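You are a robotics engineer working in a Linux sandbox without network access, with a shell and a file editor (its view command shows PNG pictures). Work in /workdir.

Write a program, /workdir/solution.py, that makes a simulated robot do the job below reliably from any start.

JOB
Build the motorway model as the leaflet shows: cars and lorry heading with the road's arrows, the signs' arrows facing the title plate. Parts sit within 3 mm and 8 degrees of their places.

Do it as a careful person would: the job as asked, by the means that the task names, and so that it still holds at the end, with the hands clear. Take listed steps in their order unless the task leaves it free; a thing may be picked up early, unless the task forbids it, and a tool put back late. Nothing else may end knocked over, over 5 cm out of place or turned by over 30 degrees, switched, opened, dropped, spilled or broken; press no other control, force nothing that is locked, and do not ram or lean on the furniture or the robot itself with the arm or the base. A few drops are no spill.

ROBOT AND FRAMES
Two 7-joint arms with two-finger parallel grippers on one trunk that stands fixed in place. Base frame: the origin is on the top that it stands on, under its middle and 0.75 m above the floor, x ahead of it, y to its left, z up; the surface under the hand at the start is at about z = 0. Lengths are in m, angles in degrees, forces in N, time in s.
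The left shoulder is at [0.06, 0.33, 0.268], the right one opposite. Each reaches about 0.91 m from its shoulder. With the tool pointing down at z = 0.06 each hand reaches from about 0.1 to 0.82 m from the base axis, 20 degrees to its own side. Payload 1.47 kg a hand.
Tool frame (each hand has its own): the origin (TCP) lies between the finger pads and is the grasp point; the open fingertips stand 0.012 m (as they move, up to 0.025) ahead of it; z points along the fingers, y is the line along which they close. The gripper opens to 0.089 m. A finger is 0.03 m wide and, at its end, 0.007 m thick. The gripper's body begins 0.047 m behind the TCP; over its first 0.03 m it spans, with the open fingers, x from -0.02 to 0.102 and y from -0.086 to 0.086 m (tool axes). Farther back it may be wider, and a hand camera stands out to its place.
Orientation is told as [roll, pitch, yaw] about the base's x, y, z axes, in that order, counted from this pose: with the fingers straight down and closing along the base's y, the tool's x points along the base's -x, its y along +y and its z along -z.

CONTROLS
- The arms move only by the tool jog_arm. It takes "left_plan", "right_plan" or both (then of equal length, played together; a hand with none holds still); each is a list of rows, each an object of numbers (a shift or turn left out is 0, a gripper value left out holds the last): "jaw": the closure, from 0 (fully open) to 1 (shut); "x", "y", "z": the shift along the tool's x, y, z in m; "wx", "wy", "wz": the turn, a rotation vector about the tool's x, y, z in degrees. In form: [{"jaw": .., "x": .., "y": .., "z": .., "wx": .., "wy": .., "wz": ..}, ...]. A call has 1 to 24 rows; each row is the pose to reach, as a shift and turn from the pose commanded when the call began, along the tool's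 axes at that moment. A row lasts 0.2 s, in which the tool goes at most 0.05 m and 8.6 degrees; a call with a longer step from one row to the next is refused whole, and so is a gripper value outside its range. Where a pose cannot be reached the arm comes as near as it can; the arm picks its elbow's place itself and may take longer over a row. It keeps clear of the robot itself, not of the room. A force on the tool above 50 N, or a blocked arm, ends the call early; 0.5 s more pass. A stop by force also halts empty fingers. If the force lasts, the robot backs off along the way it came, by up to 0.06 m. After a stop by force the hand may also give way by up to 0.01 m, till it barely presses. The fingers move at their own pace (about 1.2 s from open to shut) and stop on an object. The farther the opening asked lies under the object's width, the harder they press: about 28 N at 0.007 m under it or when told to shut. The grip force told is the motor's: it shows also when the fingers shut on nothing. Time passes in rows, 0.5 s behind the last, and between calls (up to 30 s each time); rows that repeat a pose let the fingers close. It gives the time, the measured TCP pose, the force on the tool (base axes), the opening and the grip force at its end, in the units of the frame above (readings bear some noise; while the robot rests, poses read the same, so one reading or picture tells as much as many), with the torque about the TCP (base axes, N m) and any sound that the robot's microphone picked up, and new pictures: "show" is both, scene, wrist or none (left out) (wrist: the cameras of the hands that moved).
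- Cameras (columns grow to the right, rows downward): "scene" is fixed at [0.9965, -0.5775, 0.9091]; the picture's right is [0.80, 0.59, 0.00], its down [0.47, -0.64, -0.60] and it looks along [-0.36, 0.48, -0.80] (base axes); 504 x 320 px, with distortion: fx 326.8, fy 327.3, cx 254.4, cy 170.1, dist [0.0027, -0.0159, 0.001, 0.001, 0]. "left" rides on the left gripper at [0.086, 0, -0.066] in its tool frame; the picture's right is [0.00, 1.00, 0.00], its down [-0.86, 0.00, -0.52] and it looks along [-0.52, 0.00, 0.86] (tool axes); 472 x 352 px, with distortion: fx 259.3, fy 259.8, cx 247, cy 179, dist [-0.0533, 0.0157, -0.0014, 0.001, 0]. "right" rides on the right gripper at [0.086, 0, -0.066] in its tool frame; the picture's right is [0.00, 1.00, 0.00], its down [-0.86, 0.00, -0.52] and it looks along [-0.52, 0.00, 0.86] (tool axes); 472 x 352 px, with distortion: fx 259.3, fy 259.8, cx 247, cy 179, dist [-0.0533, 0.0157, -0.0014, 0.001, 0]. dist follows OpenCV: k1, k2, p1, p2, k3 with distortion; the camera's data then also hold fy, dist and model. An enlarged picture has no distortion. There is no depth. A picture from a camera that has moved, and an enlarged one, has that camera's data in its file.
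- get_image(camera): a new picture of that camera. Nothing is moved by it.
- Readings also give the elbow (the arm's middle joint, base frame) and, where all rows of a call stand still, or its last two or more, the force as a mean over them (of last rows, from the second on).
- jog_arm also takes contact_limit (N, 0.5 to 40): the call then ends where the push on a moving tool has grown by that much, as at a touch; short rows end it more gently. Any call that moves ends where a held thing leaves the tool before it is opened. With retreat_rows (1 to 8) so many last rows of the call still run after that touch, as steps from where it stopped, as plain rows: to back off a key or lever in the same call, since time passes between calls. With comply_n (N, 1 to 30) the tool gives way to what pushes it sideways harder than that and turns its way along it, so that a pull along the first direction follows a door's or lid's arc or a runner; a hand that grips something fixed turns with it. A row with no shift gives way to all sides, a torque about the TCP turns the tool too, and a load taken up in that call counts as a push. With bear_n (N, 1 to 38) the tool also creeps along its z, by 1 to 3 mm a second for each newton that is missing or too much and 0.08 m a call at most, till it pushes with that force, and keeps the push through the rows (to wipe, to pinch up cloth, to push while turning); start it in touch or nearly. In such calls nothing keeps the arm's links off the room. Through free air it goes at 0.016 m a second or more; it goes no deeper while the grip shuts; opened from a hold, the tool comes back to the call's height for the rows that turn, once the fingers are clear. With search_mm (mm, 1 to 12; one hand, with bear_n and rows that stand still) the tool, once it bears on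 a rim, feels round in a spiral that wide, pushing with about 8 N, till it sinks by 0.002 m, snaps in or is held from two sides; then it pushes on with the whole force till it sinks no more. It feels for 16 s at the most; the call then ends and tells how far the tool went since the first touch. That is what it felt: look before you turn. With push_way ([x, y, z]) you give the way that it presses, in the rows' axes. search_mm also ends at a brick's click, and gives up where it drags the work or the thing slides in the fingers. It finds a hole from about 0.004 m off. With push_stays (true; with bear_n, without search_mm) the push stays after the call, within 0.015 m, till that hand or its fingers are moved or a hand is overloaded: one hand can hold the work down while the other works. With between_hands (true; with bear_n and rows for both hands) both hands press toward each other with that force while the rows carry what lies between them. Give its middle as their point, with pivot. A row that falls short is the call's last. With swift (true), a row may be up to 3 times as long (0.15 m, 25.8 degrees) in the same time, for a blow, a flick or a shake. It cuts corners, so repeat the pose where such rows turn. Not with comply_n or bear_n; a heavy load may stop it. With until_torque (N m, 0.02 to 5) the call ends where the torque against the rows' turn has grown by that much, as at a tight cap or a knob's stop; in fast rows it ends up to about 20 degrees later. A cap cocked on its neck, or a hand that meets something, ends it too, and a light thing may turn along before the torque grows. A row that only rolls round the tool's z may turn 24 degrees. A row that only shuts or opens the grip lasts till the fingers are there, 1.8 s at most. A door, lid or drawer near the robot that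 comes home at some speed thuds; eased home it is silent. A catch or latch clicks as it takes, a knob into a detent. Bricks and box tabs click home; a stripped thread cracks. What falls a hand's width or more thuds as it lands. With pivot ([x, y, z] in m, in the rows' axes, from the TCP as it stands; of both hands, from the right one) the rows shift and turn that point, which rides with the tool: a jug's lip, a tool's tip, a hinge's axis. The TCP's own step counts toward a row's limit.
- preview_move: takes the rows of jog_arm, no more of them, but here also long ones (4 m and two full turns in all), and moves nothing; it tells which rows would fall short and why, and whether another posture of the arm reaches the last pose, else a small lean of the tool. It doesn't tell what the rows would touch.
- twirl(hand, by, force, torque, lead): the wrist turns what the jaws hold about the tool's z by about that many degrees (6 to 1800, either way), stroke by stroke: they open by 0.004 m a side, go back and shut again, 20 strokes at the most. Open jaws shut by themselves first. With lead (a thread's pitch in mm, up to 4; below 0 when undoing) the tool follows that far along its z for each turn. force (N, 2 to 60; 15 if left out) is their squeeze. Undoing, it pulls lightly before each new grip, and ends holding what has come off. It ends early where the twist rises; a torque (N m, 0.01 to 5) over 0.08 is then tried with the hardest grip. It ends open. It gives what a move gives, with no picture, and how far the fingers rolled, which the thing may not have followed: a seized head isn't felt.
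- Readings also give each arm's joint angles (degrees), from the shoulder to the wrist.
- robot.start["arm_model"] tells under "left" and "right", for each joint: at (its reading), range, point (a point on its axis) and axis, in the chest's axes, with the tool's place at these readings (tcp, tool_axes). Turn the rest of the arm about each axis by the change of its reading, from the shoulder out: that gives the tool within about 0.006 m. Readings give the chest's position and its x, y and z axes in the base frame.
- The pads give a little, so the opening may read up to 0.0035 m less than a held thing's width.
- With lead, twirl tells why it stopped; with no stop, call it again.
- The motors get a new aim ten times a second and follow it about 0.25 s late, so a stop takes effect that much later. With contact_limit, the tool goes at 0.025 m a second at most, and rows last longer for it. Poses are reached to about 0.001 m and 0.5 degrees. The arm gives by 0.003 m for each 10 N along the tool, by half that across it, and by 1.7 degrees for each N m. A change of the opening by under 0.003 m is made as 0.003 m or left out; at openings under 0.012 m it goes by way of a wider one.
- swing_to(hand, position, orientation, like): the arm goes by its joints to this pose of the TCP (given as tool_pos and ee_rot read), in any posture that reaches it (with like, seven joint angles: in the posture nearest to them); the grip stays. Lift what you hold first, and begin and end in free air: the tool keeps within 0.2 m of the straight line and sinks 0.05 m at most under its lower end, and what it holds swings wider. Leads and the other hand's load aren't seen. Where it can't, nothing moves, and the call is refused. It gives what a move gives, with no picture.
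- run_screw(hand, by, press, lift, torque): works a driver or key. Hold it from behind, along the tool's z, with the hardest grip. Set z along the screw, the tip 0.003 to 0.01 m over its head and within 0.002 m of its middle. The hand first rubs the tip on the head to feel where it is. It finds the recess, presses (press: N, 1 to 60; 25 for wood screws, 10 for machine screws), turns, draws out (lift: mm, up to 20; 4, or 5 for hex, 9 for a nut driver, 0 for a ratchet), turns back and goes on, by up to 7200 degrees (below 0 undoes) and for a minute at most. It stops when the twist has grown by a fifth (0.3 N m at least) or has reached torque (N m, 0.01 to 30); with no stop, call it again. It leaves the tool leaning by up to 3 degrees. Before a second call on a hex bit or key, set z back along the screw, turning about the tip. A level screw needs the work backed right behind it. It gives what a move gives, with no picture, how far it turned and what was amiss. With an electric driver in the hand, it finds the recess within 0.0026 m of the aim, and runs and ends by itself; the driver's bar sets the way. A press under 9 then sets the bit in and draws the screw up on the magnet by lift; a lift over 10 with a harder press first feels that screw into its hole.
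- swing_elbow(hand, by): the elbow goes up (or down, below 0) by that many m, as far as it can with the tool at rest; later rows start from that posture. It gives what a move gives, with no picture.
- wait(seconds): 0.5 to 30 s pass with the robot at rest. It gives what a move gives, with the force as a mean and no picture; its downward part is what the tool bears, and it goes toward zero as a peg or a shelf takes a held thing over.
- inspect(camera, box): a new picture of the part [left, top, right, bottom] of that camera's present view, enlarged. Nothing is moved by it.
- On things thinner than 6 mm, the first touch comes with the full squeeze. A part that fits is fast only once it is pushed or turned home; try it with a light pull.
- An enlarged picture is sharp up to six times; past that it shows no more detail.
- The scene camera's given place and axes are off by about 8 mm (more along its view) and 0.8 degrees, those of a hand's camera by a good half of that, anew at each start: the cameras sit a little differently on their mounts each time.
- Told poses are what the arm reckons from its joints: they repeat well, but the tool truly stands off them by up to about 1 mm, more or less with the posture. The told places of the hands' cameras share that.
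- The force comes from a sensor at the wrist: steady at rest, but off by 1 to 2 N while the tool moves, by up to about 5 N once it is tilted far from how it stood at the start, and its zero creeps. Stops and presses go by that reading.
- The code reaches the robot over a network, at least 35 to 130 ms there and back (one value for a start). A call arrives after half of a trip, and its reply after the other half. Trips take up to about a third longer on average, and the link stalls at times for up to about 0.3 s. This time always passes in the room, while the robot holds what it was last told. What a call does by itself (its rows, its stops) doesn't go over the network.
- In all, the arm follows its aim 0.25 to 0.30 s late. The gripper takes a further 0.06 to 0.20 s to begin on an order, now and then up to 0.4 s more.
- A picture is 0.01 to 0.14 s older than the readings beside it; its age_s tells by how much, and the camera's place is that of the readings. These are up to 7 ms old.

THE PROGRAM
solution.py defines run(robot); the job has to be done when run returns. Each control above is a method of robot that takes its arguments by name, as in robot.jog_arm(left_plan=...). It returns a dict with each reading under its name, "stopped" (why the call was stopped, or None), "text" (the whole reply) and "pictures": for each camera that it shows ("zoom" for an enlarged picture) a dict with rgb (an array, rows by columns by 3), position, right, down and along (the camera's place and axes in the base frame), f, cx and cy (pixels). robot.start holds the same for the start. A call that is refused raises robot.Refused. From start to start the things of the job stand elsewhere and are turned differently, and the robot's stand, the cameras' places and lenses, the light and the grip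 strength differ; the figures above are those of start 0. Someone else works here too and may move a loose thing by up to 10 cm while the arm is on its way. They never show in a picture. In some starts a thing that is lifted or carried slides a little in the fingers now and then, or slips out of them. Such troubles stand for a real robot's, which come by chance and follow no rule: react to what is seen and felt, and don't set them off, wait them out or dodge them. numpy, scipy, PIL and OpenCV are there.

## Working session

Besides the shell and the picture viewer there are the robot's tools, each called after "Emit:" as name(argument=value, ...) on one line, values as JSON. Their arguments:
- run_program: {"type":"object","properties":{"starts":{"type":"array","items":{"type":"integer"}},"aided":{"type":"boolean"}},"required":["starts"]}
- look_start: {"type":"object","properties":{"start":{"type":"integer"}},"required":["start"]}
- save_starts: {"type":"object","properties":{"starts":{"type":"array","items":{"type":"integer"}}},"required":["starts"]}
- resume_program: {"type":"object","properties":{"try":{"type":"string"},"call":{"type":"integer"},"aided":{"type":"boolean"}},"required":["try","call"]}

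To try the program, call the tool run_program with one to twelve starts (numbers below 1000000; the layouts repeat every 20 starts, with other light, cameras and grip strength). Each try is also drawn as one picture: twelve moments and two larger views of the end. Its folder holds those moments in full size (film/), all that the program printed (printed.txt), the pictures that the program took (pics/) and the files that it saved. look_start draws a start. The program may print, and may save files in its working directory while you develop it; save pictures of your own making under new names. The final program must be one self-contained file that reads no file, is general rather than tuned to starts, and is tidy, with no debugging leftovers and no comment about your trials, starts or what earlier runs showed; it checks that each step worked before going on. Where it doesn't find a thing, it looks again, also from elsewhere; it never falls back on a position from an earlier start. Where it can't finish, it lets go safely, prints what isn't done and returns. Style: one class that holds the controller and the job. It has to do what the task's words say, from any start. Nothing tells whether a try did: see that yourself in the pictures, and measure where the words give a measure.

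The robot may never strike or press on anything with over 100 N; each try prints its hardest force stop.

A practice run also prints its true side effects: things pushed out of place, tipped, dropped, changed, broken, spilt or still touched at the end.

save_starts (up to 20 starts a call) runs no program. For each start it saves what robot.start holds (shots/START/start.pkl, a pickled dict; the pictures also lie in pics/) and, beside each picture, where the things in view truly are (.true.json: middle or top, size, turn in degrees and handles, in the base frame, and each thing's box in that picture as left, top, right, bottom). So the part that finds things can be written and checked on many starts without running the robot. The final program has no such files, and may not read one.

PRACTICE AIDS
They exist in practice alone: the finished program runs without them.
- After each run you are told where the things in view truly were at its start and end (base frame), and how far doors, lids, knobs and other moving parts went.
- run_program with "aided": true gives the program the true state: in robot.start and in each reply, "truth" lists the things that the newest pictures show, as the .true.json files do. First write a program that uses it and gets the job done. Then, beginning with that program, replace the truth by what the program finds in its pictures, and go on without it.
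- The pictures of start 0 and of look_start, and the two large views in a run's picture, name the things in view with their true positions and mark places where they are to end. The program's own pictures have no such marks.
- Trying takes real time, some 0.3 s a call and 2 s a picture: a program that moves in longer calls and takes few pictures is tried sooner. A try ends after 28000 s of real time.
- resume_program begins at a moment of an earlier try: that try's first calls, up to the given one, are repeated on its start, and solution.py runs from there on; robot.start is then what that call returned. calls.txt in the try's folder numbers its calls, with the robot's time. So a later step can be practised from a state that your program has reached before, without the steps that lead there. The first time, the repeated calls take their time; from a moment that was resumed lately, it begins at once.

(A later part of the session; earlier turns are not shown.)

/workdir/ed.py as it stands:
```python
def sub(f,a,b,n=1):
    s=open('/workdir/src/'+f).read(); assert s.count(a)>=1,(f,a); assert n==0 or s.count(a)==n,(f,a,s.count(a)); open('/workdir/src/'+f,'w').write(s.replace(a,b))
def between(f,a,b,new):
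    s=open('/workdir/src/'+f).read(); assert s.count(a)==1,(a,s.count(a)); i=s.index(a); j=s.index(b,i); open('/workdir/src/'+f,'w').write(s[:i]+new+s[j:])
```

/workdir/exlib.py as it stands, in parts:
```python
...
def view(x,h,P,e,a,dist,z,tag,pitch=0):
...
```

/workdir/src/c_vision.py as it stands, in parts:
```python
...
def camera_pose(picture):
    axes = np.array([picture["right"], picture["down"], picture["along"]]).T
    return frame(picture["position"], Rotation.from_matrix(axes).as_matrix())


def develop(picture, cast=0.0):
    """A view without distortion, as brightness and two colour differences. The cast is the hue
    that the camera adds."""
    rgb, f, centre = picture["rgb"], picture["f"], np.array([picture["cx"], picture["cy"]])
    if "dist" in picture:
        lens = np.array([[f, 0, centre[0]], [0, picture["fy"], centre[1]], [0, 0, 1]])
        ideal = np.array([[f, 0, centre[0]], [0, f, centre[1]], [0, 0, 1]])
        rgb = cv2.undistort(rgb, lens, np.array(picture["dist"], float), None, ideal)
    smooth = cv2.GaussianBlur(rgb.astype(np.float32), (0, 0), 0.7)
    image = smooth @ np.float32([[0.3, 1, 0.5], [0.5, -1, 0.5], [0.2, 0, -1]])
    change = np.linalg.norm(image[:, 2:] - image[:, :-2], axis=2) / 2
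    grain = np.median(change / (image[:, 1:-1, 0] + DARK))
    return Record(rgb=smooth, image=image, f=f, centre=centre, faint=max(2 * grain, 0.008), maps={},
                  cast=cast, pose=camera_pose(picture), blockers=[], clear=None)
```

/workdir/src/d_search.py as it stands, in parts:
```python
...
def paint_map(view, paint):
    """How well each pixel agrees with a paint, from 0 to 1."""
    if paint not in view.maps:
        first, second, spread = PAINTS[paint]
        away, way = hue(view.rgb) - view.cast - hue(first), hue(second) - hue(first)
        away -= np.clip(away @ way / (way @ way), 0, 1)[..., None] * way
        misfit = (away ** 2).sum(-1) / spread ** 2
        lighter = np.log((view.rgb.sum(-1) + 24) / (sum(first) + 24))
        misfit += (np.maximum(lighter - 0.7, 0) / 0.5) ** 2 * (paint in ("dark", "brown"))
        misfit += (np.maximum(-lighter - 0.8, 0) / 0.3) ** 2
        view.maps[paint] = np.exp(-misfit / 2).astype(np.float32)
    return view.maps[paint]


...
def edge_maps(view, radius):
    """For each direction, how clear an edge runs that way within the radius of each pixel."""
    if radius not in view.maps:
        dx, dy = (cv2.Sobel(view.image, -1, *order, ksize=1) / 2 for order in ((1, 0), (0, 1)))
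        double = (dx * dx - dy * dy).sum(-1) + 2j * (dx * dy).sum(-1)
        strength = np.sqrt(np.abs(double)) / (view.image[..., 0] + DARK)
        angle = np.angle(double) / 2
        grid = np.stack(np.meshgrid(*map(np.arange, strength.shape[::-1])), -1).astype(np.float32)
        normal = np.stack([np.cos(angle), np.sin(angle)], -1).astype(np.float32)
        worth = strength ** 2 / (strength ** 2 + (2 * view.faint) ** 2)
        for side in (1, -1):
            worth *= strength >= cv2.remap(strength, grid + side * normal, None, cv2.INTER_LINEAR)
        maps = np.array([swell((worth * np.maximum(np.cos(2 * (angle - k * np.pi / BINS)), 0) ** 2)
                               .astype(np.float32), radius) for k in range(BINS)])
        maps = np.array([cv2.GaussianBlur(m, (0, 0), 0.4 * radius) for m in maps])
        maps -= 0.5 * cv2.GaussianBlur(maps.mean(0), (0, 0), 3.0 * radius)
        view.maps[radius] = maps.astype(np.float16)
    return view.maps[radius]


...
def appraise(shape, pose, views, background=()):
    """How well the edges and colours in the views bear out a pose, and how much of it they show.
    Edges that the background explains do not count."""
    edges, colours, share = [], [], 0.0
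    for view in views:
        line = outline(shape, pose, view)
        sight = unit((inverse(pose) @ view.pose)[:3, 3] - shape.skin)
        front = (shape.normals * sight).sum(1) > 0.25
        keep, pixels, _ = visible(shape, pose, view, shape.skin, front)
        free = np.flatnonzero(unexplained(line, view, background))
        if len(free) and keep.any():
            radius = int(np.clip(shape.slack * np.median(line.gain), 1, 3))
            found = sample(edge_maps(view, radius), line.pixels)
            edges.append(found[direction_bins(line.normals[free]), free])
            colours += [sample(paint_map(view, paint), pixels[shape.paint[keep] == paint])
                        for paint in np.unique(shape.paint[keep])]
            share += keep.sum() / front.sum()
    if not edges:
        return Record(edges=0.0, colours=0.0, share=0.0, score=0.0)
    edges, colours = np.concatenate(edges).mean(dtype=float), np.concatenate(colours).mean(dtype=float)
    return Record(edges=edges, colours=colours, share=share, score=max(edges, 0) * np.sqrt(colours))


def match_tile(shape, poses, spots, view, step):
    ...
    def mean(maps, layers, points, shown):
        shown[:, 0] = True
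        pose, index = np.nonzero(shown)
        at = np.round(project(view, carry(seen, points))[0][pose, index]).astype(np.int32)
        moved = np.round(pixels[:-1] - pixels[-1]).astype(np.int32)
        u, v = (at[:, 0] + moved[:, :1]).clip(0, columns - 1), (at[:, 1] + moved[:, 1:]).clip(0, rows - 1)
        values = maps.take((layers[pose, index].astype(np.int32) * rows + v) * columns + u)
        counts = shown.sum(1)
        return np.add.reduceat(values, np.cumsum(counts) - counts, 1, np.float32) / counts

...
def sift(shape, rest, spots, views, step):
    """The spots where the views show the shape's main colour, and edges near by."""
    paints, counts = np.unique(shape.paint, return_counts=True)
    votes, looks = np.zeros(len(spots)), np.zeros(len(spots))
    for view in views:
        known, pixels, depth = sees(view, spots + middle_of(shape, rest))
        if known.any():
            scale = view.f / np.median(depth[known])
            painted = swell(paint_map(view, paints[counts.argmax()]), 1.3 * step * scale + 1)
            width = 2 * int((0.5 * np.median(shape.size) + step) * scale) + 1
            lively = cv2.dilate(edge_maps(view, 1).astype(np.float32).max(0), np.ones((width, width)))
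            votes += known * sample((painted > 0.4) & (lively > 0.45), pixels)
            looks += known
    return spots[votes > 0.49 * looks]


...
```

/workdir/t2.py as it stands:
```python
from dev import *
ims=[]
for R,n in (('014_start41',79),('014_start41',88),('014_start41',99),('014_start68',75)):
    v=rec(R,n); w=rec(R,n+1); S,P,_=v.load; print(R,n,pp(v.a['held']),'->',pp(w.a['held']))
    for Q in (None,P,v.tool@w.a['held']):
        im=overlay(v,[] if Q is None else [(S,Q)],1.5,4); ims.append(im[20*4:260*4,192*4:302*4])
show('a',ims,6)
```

View /workdir/v/a.png

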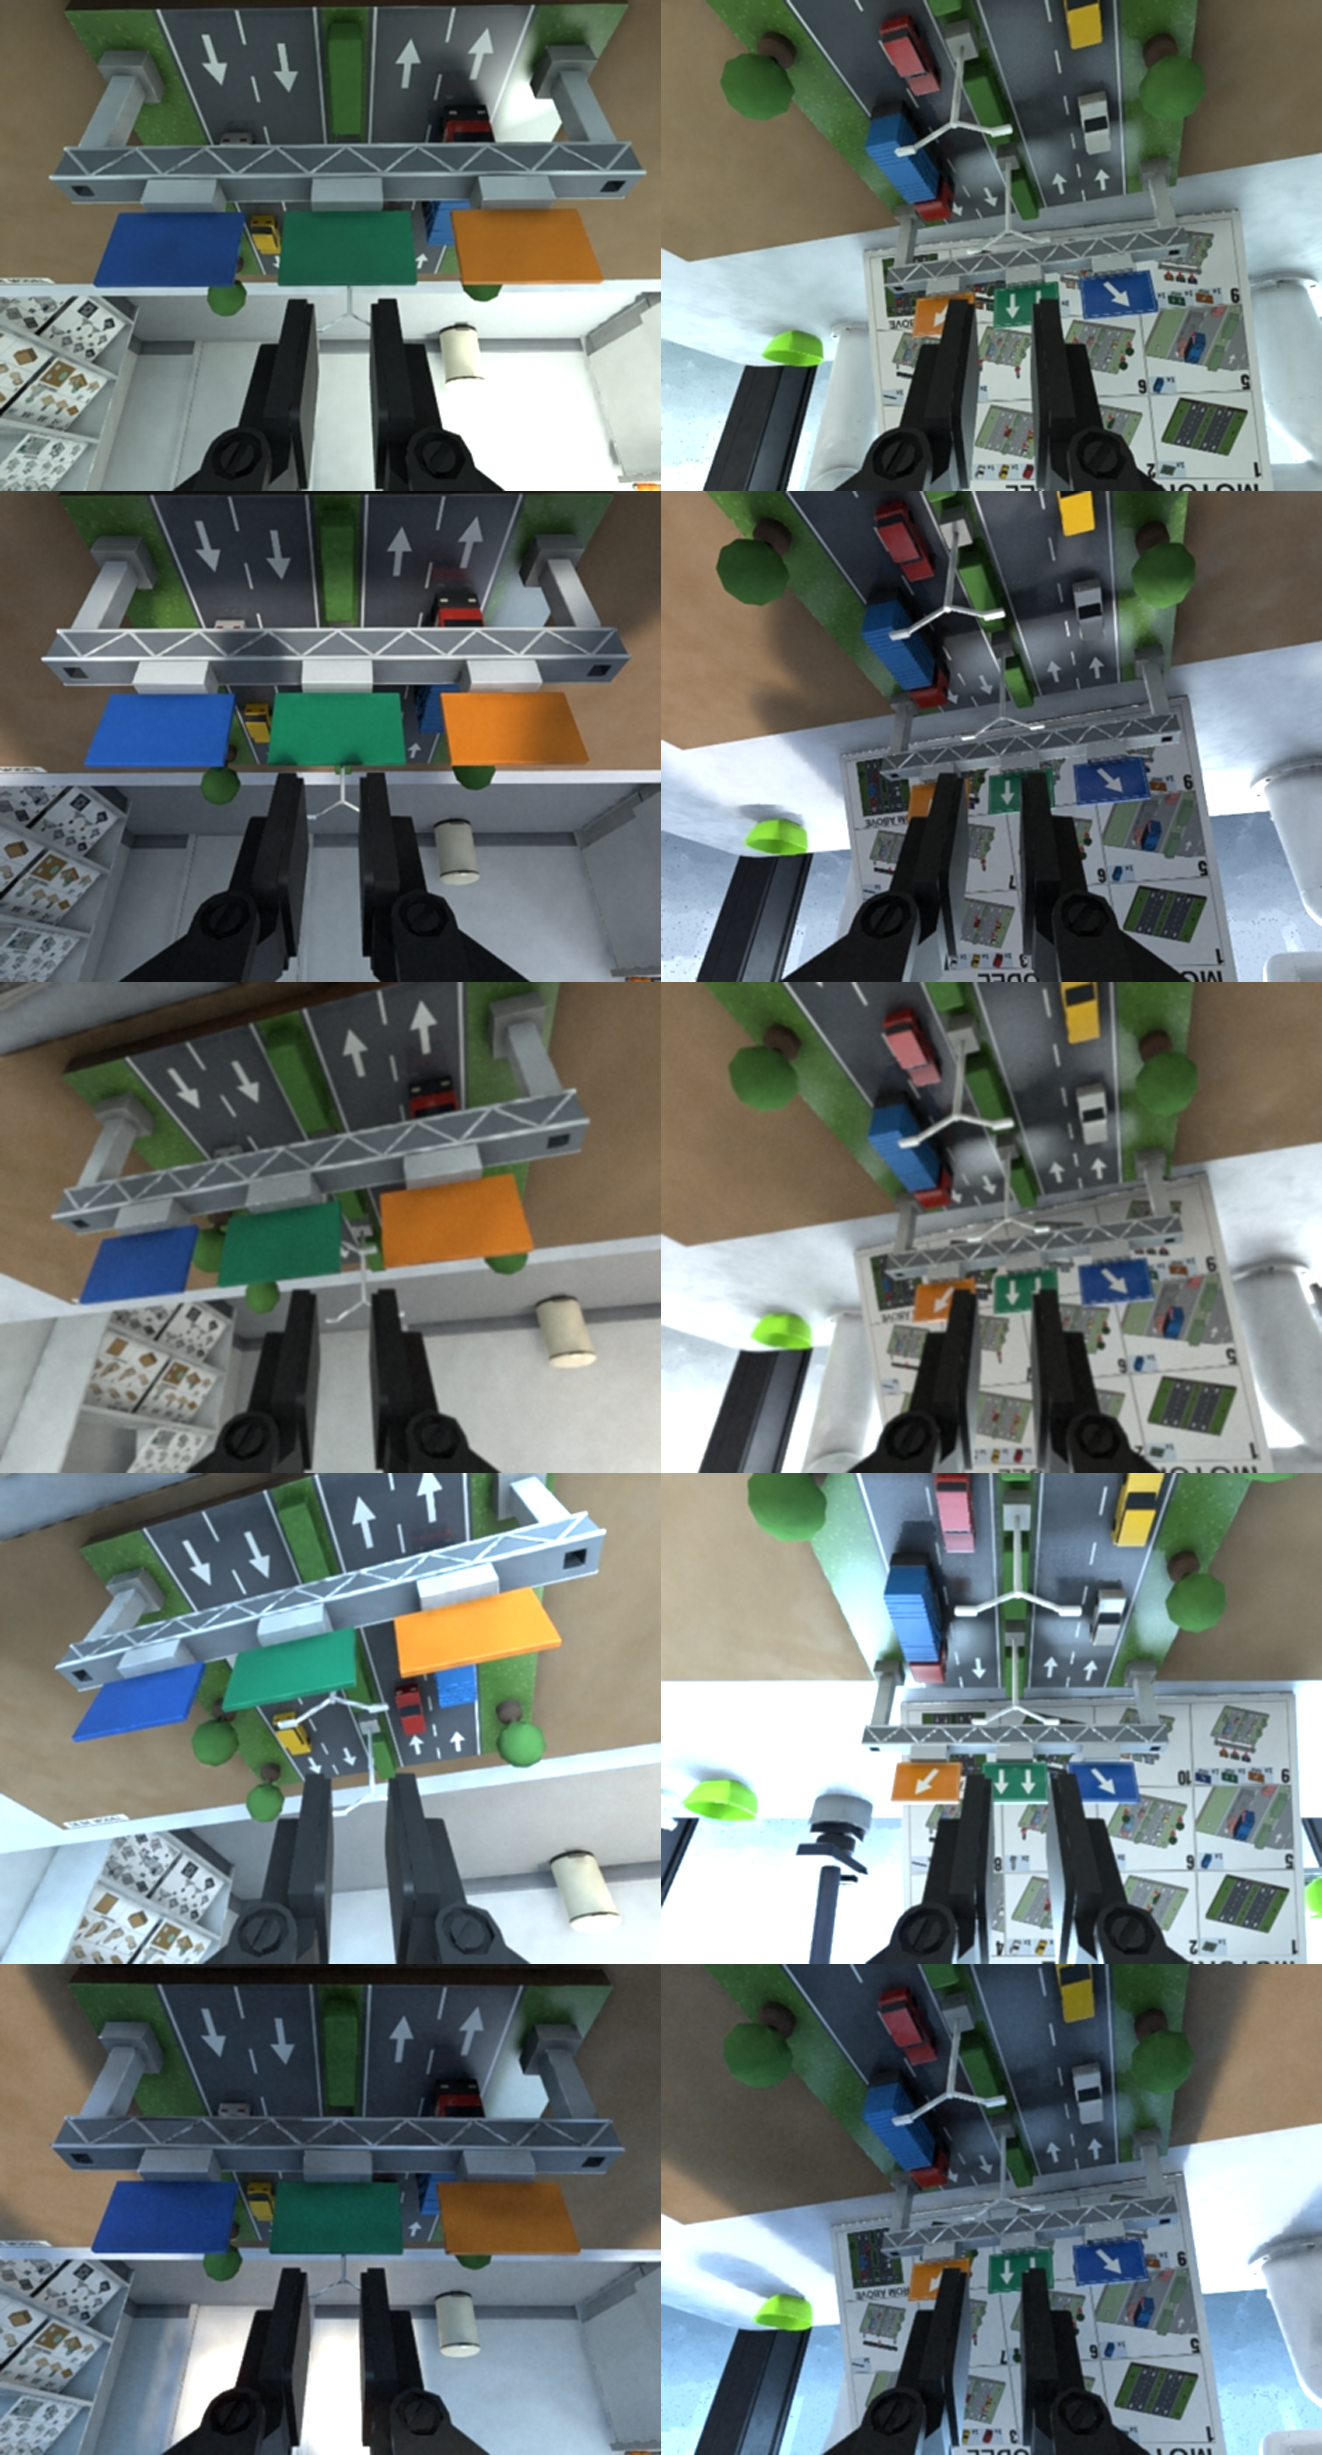

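```bash
cd /workdir; cp -r src src_016; python3 - <<'EOF'
from ed import *
sub('d_search.py','"""How well each pixel agrees with a paint, from 0 to 1."""','"""How well each pixel agrees with a paint, in per cent."""',1)
sub('d_search.py','lighter = np.log((view.rgb.sum(-1) + 24) / (sum(first) + 24))','lighter = np.log((view.rgb.sum(-1, np.float32) + 24) / (sum(first) + 24))',1)
sub('d_search.py','view.maps[paint] = np.exp(-misfit / 2).astype(np.float32)','view.maps[paint] = np.rint(100 * np.exp(-misfit / 2)).astype(np.uint8)',1)
sub('d_search.py','"""For each direction, how clear an edge runs that way within the radius of each pixel."""','"""For each direction, how clearly (per cent) an edge runs that way within the radius of each pixel."""',1)
sub('d_search.py','view.maps[radius] = maps.astype(np.float16)','view.maps[radius] = np.rint(100 * maps).astype(np.int8)',1)
sub('d_search.py','edges, colours = np.concatenate(edges).mean(dtype=float), np.concatenate(colours).mean(dtype=float)','edges, colours = np.concatenate(edges).mean() / 100, np.concatenate(colours).mean() / 100',1)
sub('d_search.py','1, np.float32) / counts','1, np.float32) / counts / 100',1)
sub('d_search.py','edge_maps(view, 1).astype(np.float32).max(0), np.ones((width, width)))','edge_maps(view, 1).max(0).astype(np.int16), np.ones((width, width)))',1)
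sub('d_search.py','(painted > 0.4) & (lively > 0.45)','(painted > 40) & (lively > 45)',1)
sub('c_vision.py','''    return Record(rgb=smooth, image=image, f=f, centre=centre, faint=max(2 * grain, 0.008), maps={},
                  cast=cast, pose=camera_pose(picture), blockers=[], clear=None)''','''    return Record(rgb=np.rint(smooth).astype(np.uint8), image=image, f=f, centre=centre, cast=cast,
                  faint=max(2 * grain, 0.008), maps={}, pose=camera_pose(picture), blockers=[], clear=None)''',1)
EOF
grep -n "edge_maps\|paint_map\|\.rgb" src/*.py | cut -c1-140; OMP_NUM_THREADS=1 python3 t2.py 016_start27; cat t_find.py
```

```text
src/d_search.py:29:def paint_map(view, paint):
src/d_search.py:33:        away, way = hue(view.rgb) - view.cast - hue(first), hue(second) - hue(first)
src/d_search.py:36:        lighter = np.log((view.rgb.sum(-1, np.float32) + 24) / (sum(first) + 24))
src/d_search.py:46:    return np.median(sample(np.moveaxis(hue(view.rgb), -1, 0), pixels), axis=1) - ROAD_HUE
src/d_search.py:49:def edge_maps(view, radius):
src/d_search.py:115:            found = sample(edge_maps(view, radius), line.pixels)
src/d_search.py:117:            colours += [sample(paint_map(view, paint), pixels[shape.paint[keep] == paint])
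src/d_search.py:145:    edges = mean(edge_maps(view, radius), direction_bins(across @ seen[:, :3, :3].swapaxes(1, 2)),
src/d_search.py:150:    colours = mean(np.array([paint_map(view, paint) for paint in paints]),
src/d_search.py:163:            painted = swell(paint_map(view, paints[counts.argmax()]), 1.3 * step * scale + 1)
src/d_search.py:165:            lively = cv2.dilate(edge_maps(view, 1).max(0).astype(np.int16), np.ones((width, width)))
imports (82, 82)
views 21 (157, 164)
find (328, 328) 88s maps MB 131 [np.str_('green'), 1, 3, np.str_('yellow'), np.str_('red'), np.str_('dark'), 2, 4, np.str_('azure'), np.str_('brown'), np.str_('grey'), np.str_('blue'), np.str_('teal'), np.str_('orange'), np.str_('white')]
hedge 464,393,161, hedge 286,316,154, hedge 405,280,56, white car 676,325,125, yellow car 636,493,171, red car 502,328,-167, lorry 432,491,-36, container 677,254,91, tree 580,241,-4, tree 670,193,4, tree 504,238,-7, post 575,-200,51, post 363,-256,67, beam 349,-306,2, blue sign 587,-387,7, green sign 509,-234,158, orange sign 629,-210,31, lamp 596,-265,150, lamp 596,-339,-10
plan hedge (290, 328) 0.5s
plan white car (290, 328) 0.3s
plan tree (290, 328) 0.6s
plan post (290, 328) 0.4s
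plan beam (290, 328) 0.4s
plan blue sign (290, 328) 0.3s
plan lamp (290, 328) 0.5s
from dev import *
import re,os
def survey_state(R):
    txt=open(f'runs/{R}/printed.txt').read(); N=int(re.search(r' find (\d+) views',txt).group(1))
    b=state(R,N,at=N+1,keep=False); cast={}
    for v in b.views[1:9]:
        k=visible(b.base.shape,b.base.pose,b.staged(v),b.base.shape.skin,b.base.shape.paint=='road')[0]
        if k.mean()>.05: cast.setdefault(v.arm.name,[]).append(road_cast(b.base.shape,b.base.pose,b.staged(v)))
    for v in b.views: v.cast=np.nanmean(cast[v.arm.name],0)
    true={}
    for n in range(N+1,400):
        if not os.path.exists(f'runs/{R}/dev/{n:03d}.pkl'): break
        d=pickle.load(open(f'runs/{R}/dev/{n:03d}.pkl','rb'))
        for i,q in enumerate(d['parts']):
            held=any(a['load']==i for a in d['arms'].values())
            if held: true.setdefault(i,[None,0])[1]=1
            if q[1] is not None and not true.get(i,[0,0])[1]: true[i]=[q[1],0]
    return b,{i:t[0] for i,t in true.items()}
RUNS='010_start28 010_start29 011_start40 011_start44 012_start22 012_start25 012_start35 013_start45 013_start48 013_start55 013_start56'.split()
if __name__=='__main__':
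    for R in RUNS:
        b,T=survey_state(R); bare=[with_blockers(v,v.blockers+[(b.leaflet.shape,b.leaflet.pose)]) for v in b.views]
        for i in (14,15,16):
            p=b.parts[i]
            if T.get(i) is None: continue
            sv=showing(p.shape,T[i],bare); f=b.refine(p,T[i],sv); out=[]; col=[c for c in np.unique(p.shape.paint) if c!='grey'][0]
            for v in sv:
                a=appraise(p.shape,f.pose,[v])
                k,px,_=visible(p.shape,f.pose,v,p.shape.skin,(p.shape.paint==col)&((p.shape.normals*unit((inverse(f.pose)@v.pose)[:3,3]-p.shape.skin)).sum(1)>.25))
                if len(px): c=np.median(sample(np.moveaxis(v.rgb,-1,0),px),1); out.append('e%.2f c%.2f h(%.2f,%.2f) L%d'%(a.edges,a.colours,*(hue(c)-v.cast),c.mean()))
            print(R[4:],col,'%.2f'%f.score,' | '.join(out),flush=True)
```

```bash
cd /workdir; grep -n "Setback" -B9 -A14 runs/016_start85/printed.txt | cut -c1-160 | sed -n 1,70p; awk '/plan orange sign/{f=1} f' runs/016_start85/printed.txt | cut -c1-150 | head -30; echo ----; grep -n "Setback" -B7 -A12 runs/016_start38/printed.txt | cut -c1-160; sed -n 50,58p runs/016_start85/dev_calls.txt | cut -c1-330
```

```text
4- cal left sup 0.86 (501.5 -0.1 22.0 | 0.0 -0.0 89.9) (-0.4 0.7 6.3 | -0.2 -0.4 -0.1)
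5- cal left sup 0.86 (501.4 -0.1 22.0 | 0.0 -0.0 89.9) (-0.4 0.7 6.2 | -0.2 -0.4 -0.1)
6- cal right sup 0.88 (501.4 -0.1 22.0 | 0.0 -0.0 89.9) (4.9 -1.3 -3.1 | -0.3 0.2 0.0)
7- cal right sup 0.87 (501.4 -0.0 22.0 | 0.0 -0.0 89.9) (4.9 -1.2 -3.7 | -0.2 0.3 -0.0)
8- cal right sup 0.88 (501.4 0.2 22.0 | 0.0 0.0 89.9) (5.0 -1.7 -3.9 | -0.2 0.3 -0.1)
9- cal right sup 0.86 (501.3 0.3 22.0 | 0.0 0.0 89.9) (5.1 -1.8 -4.0 | -0.2 0.3 -0.1)
10- mat 0.42 (521.5 -0.2 6.0 | 0.0 0.0 -0.0) leaf (318.2 58.2 2.0 | 60.0 0.0 90.8)
11--- call 31 real 136
12-  refused swing_to it found no way there; nothing moved
13:Setback: the left arm did not get there: it found no way there; nothing moved
14- mat 0.48 (521.6 0.5 6.0 | 0.0 0.0 -0.0) leaf (318.2 58.2 2.0 | 60.0 0.0 90.8)
15- find 23 views 262s: hedge 347,293,-10/0, hedge 408,328,58/0, hedge 437,190,99/0, white car 684,263,130/13, yellow car 587,198,-33/0, red car 673,322,-122/0,
16- find 13 views 5s: tree -
17-  ways 0.78/up1/m0.00 0.78/up0/m0.00 0.78/up0/m0.00 0.78/up-1/m-1.00 [20, 24, 18, 23]
18- recheck p37 0.75 (-0.9 -0.1 -0.2 | -0.1 0.2 0.7)
19-  ways 0.76/up1/m0.00 0.76/up0/m0.00 0.76/up0/m-1.00 0.76/up-1/m-1.00 [37, 20, 24, 18]
20- recheck p38 0.70 (1.9 -0.8 -0.3 | -0.1 -0.3 -0.5)
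21-  ways 0.72/up1/m0.00 0.72/up0/m-1.00 0.72/up0/m-1.00 0.71/up-1/m-1.00 [38, 37, 20, 24]
22- ident hedge 2 looks (348.0 293.5 1.2 | -0.1 -0.0 -9.8)
23-  ways 0.70/up1/m0.00 0.70/up0/m0.00 0.70/up0/m0.00 0.70/up-1/m-1.00 [37, 38, 20, 18]
24- recheck p39 0.78 (0.3 0.6 -0.2 | -0.0 0.0 0.8)
25-  ways 0.70/up1/m0.00 0.69/up0/m-1.00 0.70/up0/m0.00 0.70/up-1/m-1.00 [37, 39, 38, 20]
26- recheck p40 0.70 (-1.4 -0.6 0.0 | 0.0 0.0 -0.5)
27-  ways 0.69/up1/m0.00 0.69/up0/m-1.00 0.69/up0/m-1.00 0.69/up-1/m-1.00 [37, 39, 40, 38]
--
198-  #459 jog_arm {'contact_limit': 5} z 143.1 F [-0.2, -0.9, 1.9] stop: stopped in row 18 (right hand): the force on the tool changed by as much as was asked;
199- lowered -0.3 [0.6 0.1]
200- let go [ 0.6  0.1 -0.3]
201- base sup 0.93 (-0.0 -0.2 0.1 | -0.0 -0.0 -0.0)
202- sits blue sign True home 0.67 (0.4 0.3 -0.2 | 0.5 0.1 -0.4) other 0.65 (0.9 0.5 0.4 | 0.9 0.1 -0.4)
203--- call 463 real 3070
204-  ways 0.53/up1/m0.00 0.53/up1/m-1.00 [99, 100, 96, 93]
205- find 1 views 1s: green sign 518,-263,49/0
206- recheck p103 0.46 (0.2 0.4 -0.3 | 0.1 -0.3 179.9)
207:Setback: the green sign does not lie as it did
208--- call 466 real 3081
209-  ways 0.47/up1/m0.00 0.46/up1/m0.84 [103]
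210- ident green sign 0 looks (518.4 -263.3 5.9 | 0.1 0.1 -130.3)
211-t1011 p104 plan green sign right cost 1.1 w3 tilt 0>0  0.7s
212- recheck p104 0.57 (0.5 -0.6 0.1 | -0.3 -0.0 0.2)
213- load w2.9 0.63 0.62 (-0.1 0.1 -0.0 | -0.1 -0.2 -0.2) dz -0.0
214- base sup 0.90 (-0.1 0.3 0.3 | 0.0 0.1 0.0)
215-  #479 jog_arm {'contact_limit': 5} z 145.9 F [-0.3, -0.9, 1.7] stop: stopped in row 18 (right hand): the force on the tool changed by as much as was asked;
216- lowered -0.4 [0.5 0.3]
217- let go [ 0.5  0.3 -0.4]
218- base sup 0.89 (-0.3 0.5 -0.1 | 0.0 0.1 -0.0)
219- sits green sign True home 0.61 (0.0 -0.5 0.0 | 0.0 0.0 -0.3) other 0.63 (0.1 -0.7 -0.2 | 0.3 0.2 179.7)
220--- call 483 real 3135
221-  ways 0.60/up0/m0.00 0.60/up0/m0.53 [93, 85, 96, 80]
t1044 p107 plan orange sign right cost 19.7 w50 tilt 4>4 STAGE (543.2 -219.5 15.5 | -100.6 0.0 90.0) 0.9s
 recheck p107 0.66 (-0.2 0.4 -0.1 | -0.1 -0.1 -0.2)
 load w49.9 0.51 0.10 (-0.1 -0.5 0.6 | 0.1 0.2 0.0) dz 0.4
  #498 jog_arm {'contact_limit': 5} z 32.0 F [-0.7, -0.8, 2.0] stop: stopped in row 11 (right hand): the force on the tool changed by as much as was a
 lowered 0.3 [0.3 0.4]
 let go [0.3 0.4 0.3]
 recheck p109 0.71 (-0.1 0.2 0.0 | -0.2 0.2 0.0)
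-- call 502 real 3195
t1088 p110 plan orange sign left cost 34.6 w50 tilt 40>47 STAGE (405.9 203.0 7.6 | -13.0 0.0 120.0) 0.9s
 recheck p110 0.69 (-0.5 0.3 -0.8 | 0.0 0.0 0.0)
 load w49.9 0.64 0.64 (0.4 -0.1 0.2 | -0.1 0.1 -0.2) dz 0.2
  #518 jog_arm {'contact_limit': 5} z 34.1 F [0.7, 0.1, 1.2] stop: stopped in row 11 (left hand): the force on the tool changed by as much as was aske
 lowered 0.2 [0.1 0.2]
 let go [0.1 0.2 0.2]
 find 1 views 1s: orange sign 405,203,120/0
 recheck p112 0.32 (0.1 -5.1 0.0 | -0.1 0.0 0.8)
-- call 522 real 3264
  ways 0.70/up1/m0.00 0.70/up1/m0.00 [112]
 recheck p113 0.61 (-0.7 1.1 -0.0 | 0.2 -0.1 -0.5)
  ways 0.61/up1/m0.47 0.61/up1/m0.00 [112, 113]
 ident orange sign 1 looks (406.3 202.6 6.4 | -0.2 -0.1 120.1)
t1133 p114 plan orange sign left cost 0.6 w3 tilt 0>0  0.1s
 recheck p114 0.69 (0.0 -0.2 -0.4 | 0.2 0.0 0.5)
 load w2.9 0.62 0.48 (0.0 -0.3 0.1 | 0.1 0.1 -0.1) dz 0.1
 base sup 0.82 (-0.3 -0.8 0.3 | 0.0 0.0 0.0)
  #540 jog_arm {'contact_limit': 5} z 143.9 F [0.4, 0.0, 0.6] stop: stopped in row 18 (left hand): the force on the tool changed by as much as was ask
 lowered 0.1 [ 0.3 -0.3]
 let go [ 0.3 -0.3  0.1]
 base sup 0.79 (-0.1 -0.2 0.3 | 0.0 0.0 -0.0)
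 sits orange sign True home 0.55 (-0.0 -0.1 -0.0 | 0.1 -0.0 0.0) other 0.55 (3.2 -0.2 7.8 | 0.0 0.7 0.1)
----
47- base sup 0.89 (0.0 0.2 0.4 | -0.1 0.0 0.0)
48- sits hedge True home 0.75 (0.1 -0.0 -0.1 | 0.0 0.0 -0.6) other 0.76 (0.0 0.5 -1.1 | 1.5 0.4 -0.7)
49--- call 121 real 1765
50-t228 p32 plan hedge right cost 1.3 w16 tilt 7>0  0.7s
51- recheck p32 0.85 (0.2 -0.4 0.4 | 0.1 1.0 -0.6)
52-  #130 swing_to {} z 148.7 F [3.8, -8.8, -0.5] stop: stopped (right hand): the held thing left the tool; the commanded pose is now the measured one
53- load w0.0 0.01 0.00 0.01 (0.0 0.0 0.0 | 0.0 0.0 0.0) dz 0.0
54:Setback: the hedge has slipped out of the fingers
55--- call 132 real 1798
56- find 2 views 8s: hedge 384,-62,84/0
57-  ways 0.77/up1/m0.00 0.77/up0/m0.00 0.77/up0/m0.00 0.77/up-1/m-1.00 [34, 35]
58- recheck p36 0.85 (-1.3 -0.9 0.5 | -0.2 -0.3 0.2)
59-  ways 0.77/up1/m0.00 0.77/up0/m-1.00 0.77/up0/m0.00 0.77/up-1/m-1.00 [36, 34, 35]
60- recheck p37 0.85 (1.0 1.0 -0.4 | 0.0 0.1 -0.1)
61-  ways 0.72/up1/m0.00 0.72/up0/m-1.00 0.72/up0/m-1.00 0.72/up-1/m-1.00 [37, 36, 34, 35]
62- ident hedge 2 looks (384.4 -62.7 6.1 | -0.0 0.5 84.7)
63-t282 p38 plan hedge right cost 1.1 w16 tilt 0>0  0.5s
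64- recheck p38 0.85 (-0.5 0.3 -0.3 | 0.1 -0.6 -0.0)
65- load w15.9 0.61 0.41 (-0.2 0.2 0.4 | 0.4 0.0 -0.1) dz 0.4
66- base sup 0.86 (0.3 -0.1 0.2 | -0.1 -0.0 0.0)
50 t89.4 r172+1.9 swing_to right {'hand': 'right', 'position': [0.391, -0.412, 0.243], 'orientation': [-0.0, -0.0, -120.0], 'like': [-14.034, -25.867, -0.0, 139.246, 0.005, 66.625, -74.002]} -> [0.3909, -0.4129, 0.2431] [-0.1, -0.1, -120.0] F [0.2, 0.0, 0.3] M [0.02, 0.01, -0.01] w 0.0887 0.0 q [-13.8, -25.6, -0.2, 139.0, -0.2, 
51 t90.5 r174+1.5 wait right {'seconds': 0.5} -> [0.391, -0.4125, 0.2431] [-0.1, -0.2, -120.0] F [0.3, 0.0, 0.2] M [0.01, 0.03, 0.0] w 0.0887 0.1 q [-13.7, -25.6, -0.1, 139.0, -0.2, 66.8, -73.8]  
52 r175+8.3 inspect right picture 16
53 t93.3 r184+2.5 swing_to right {'hand': 'right', 'position': [0.253, -0.56, 0.428], 'orientation': [0.0, 0.0, -125.0], 'like': [-50.04, -30.441, -0.0, 111.897, 0.005, 98.549, -105.005]} -> [0.2537, -0.5593, 0.4279] [0.0, 0.1, -125.0] F [0.2, -0.1, 0.3] M [0.02, 0.02, 0.0] w 0.0887 0.1 q [-46.7, -30.4, -2.0, 111.8, -1.0, 98.6, 
54 t95.9 r187+3.4 swing_to left {'hand': 'left', 'position': [0.577, 0.448, 0.28], 'orientation': [2.327, -34.568, 110.964], 'like': [52.623, 43.984, -76.459, 86.518, 8.014, 84.337, -89.575]} -> [0.5769, 0.447, 0.2801] [2.7, -34.7, 110.7] F [0.8, 1.1, -1.1] M [-0.03, 0.14, 0.09] w 0.0887 0.1 q [51.4, 41.6, -73.3, 86.3, 5.0, 84.4
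55 swing_to {'hand': 'left', 'position': [0.502, 0.161, 0.249], 'orientation': [0.0, -0.0, 90.0], 'like': [20.904, -0.143, -0.0, 113.623, 0.004, 66.519, -69.115]} REFUSED it found no way there; nothing moved
56 t98.2 r191+2.4 swing_to left {'hand': 'left', 'position': [0.562, 0.161, 0.249], 'orientation': [0.0, -0.0, 90.0], 'like': [18.59, 10.655, -0.0, 100.361, 0.004, 68.983, -71.43]} -> [0.5614, 0.1613, 0.249] [0.0, 0.1, 89.8] F [0.0, 0.1, 0.2] M [-0.01, 0.0, 0.01] w 0.0887 0.1 q [18.1, 10.5, 0.4, 100.5, 0.0, 68.9, -71.6]  
57 t99.3 r194+0.8 wait left {'seconds': 0.5} -> [0.5615, 0.1615, 0.2491] [0.0, 0.1, 89.8] F [0.0, 0.2, 0.2] M [-0.01, 0.0, 0.01] w 0.0887 0.0 q [18.2, 10.6, 0.3, 100.4, 0.1, 69.0, -71.7]  
58 r194+9.8 inspect left picture 17
```

```bash
cd /workdir; ls; wc -l src/*.py; cat mk.sh; cat devcfg.py; free -m
```

```text
basefit0.pkl
basefit1.pkl
basefit2.pkl
bg.sh
cal.pkl
cl.py
cols2.pkl
cols_009_start20.pkl
cols_009_start23.pkl
colstat.pkl
colstat.py
colstat2.py
dev.py
devcfg.py
e1.py
ed.py
endv.py
errs.py
ex1.py
ex2.py
exlib.py
f3.txt
f4.txt
f5.txt
fake.py
fitbase.py
fitbase2.py
fitparts.py
fk
geo.py
leaves.pkl
lg.sh
mk.sh
mont.py
null.pkl
o0.txt
o1.txt
o2.txt
old1
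old2
parts.pkl
pics
probe_tail.py
runs
shots
snap
snap_0300
snapsrc
solution.py
src
src_016
start0
t1.py
t2.py
t3.py
t_arm.py
t_b3.py
t_beam.py
t_beam2.py
t_big.py
t_car.py
t_col.py
t_col2.py
t_drift.py
t_find.py
t_hull.py
t_ik.py
t_leaf.py
t_load.py
t_load2.py
t_mark.py
t_null.py
t_route.py
t_scene.py
t_search.py
t_sh.py
t_tree.py
t_tw.py
t_wrap.py
tail.py
truth.py
v
vw.py
   240 src/a_geom.py
   172 src/b_shapes.py
   171 src/c_vision.py
   274 src/d_search.py
   260 src/e_arms.py
  1005 src/f_builder.py
  2122 total
#!/bin/bash
# mk.sh dev  -> with logging wrapper ; mk.sh -> final
cd /workdir
if [ "$1" = dev ]; then cat src/*.py tail.py devcfg.py > solution.py; else cat src/*.py > solution.py; fi
python3 -c "import ast,sys; ast.parse(open('solution.py').read())" && wc -l solution.py
MAX_SETBACKS=28; MAX_REAL=4000; EXTRA=0
ONLY={}
               total        used        free      shared  buff/cache   available
Mem:            3984         334        3547          13         328        3650
Swap:              0           0           0
```

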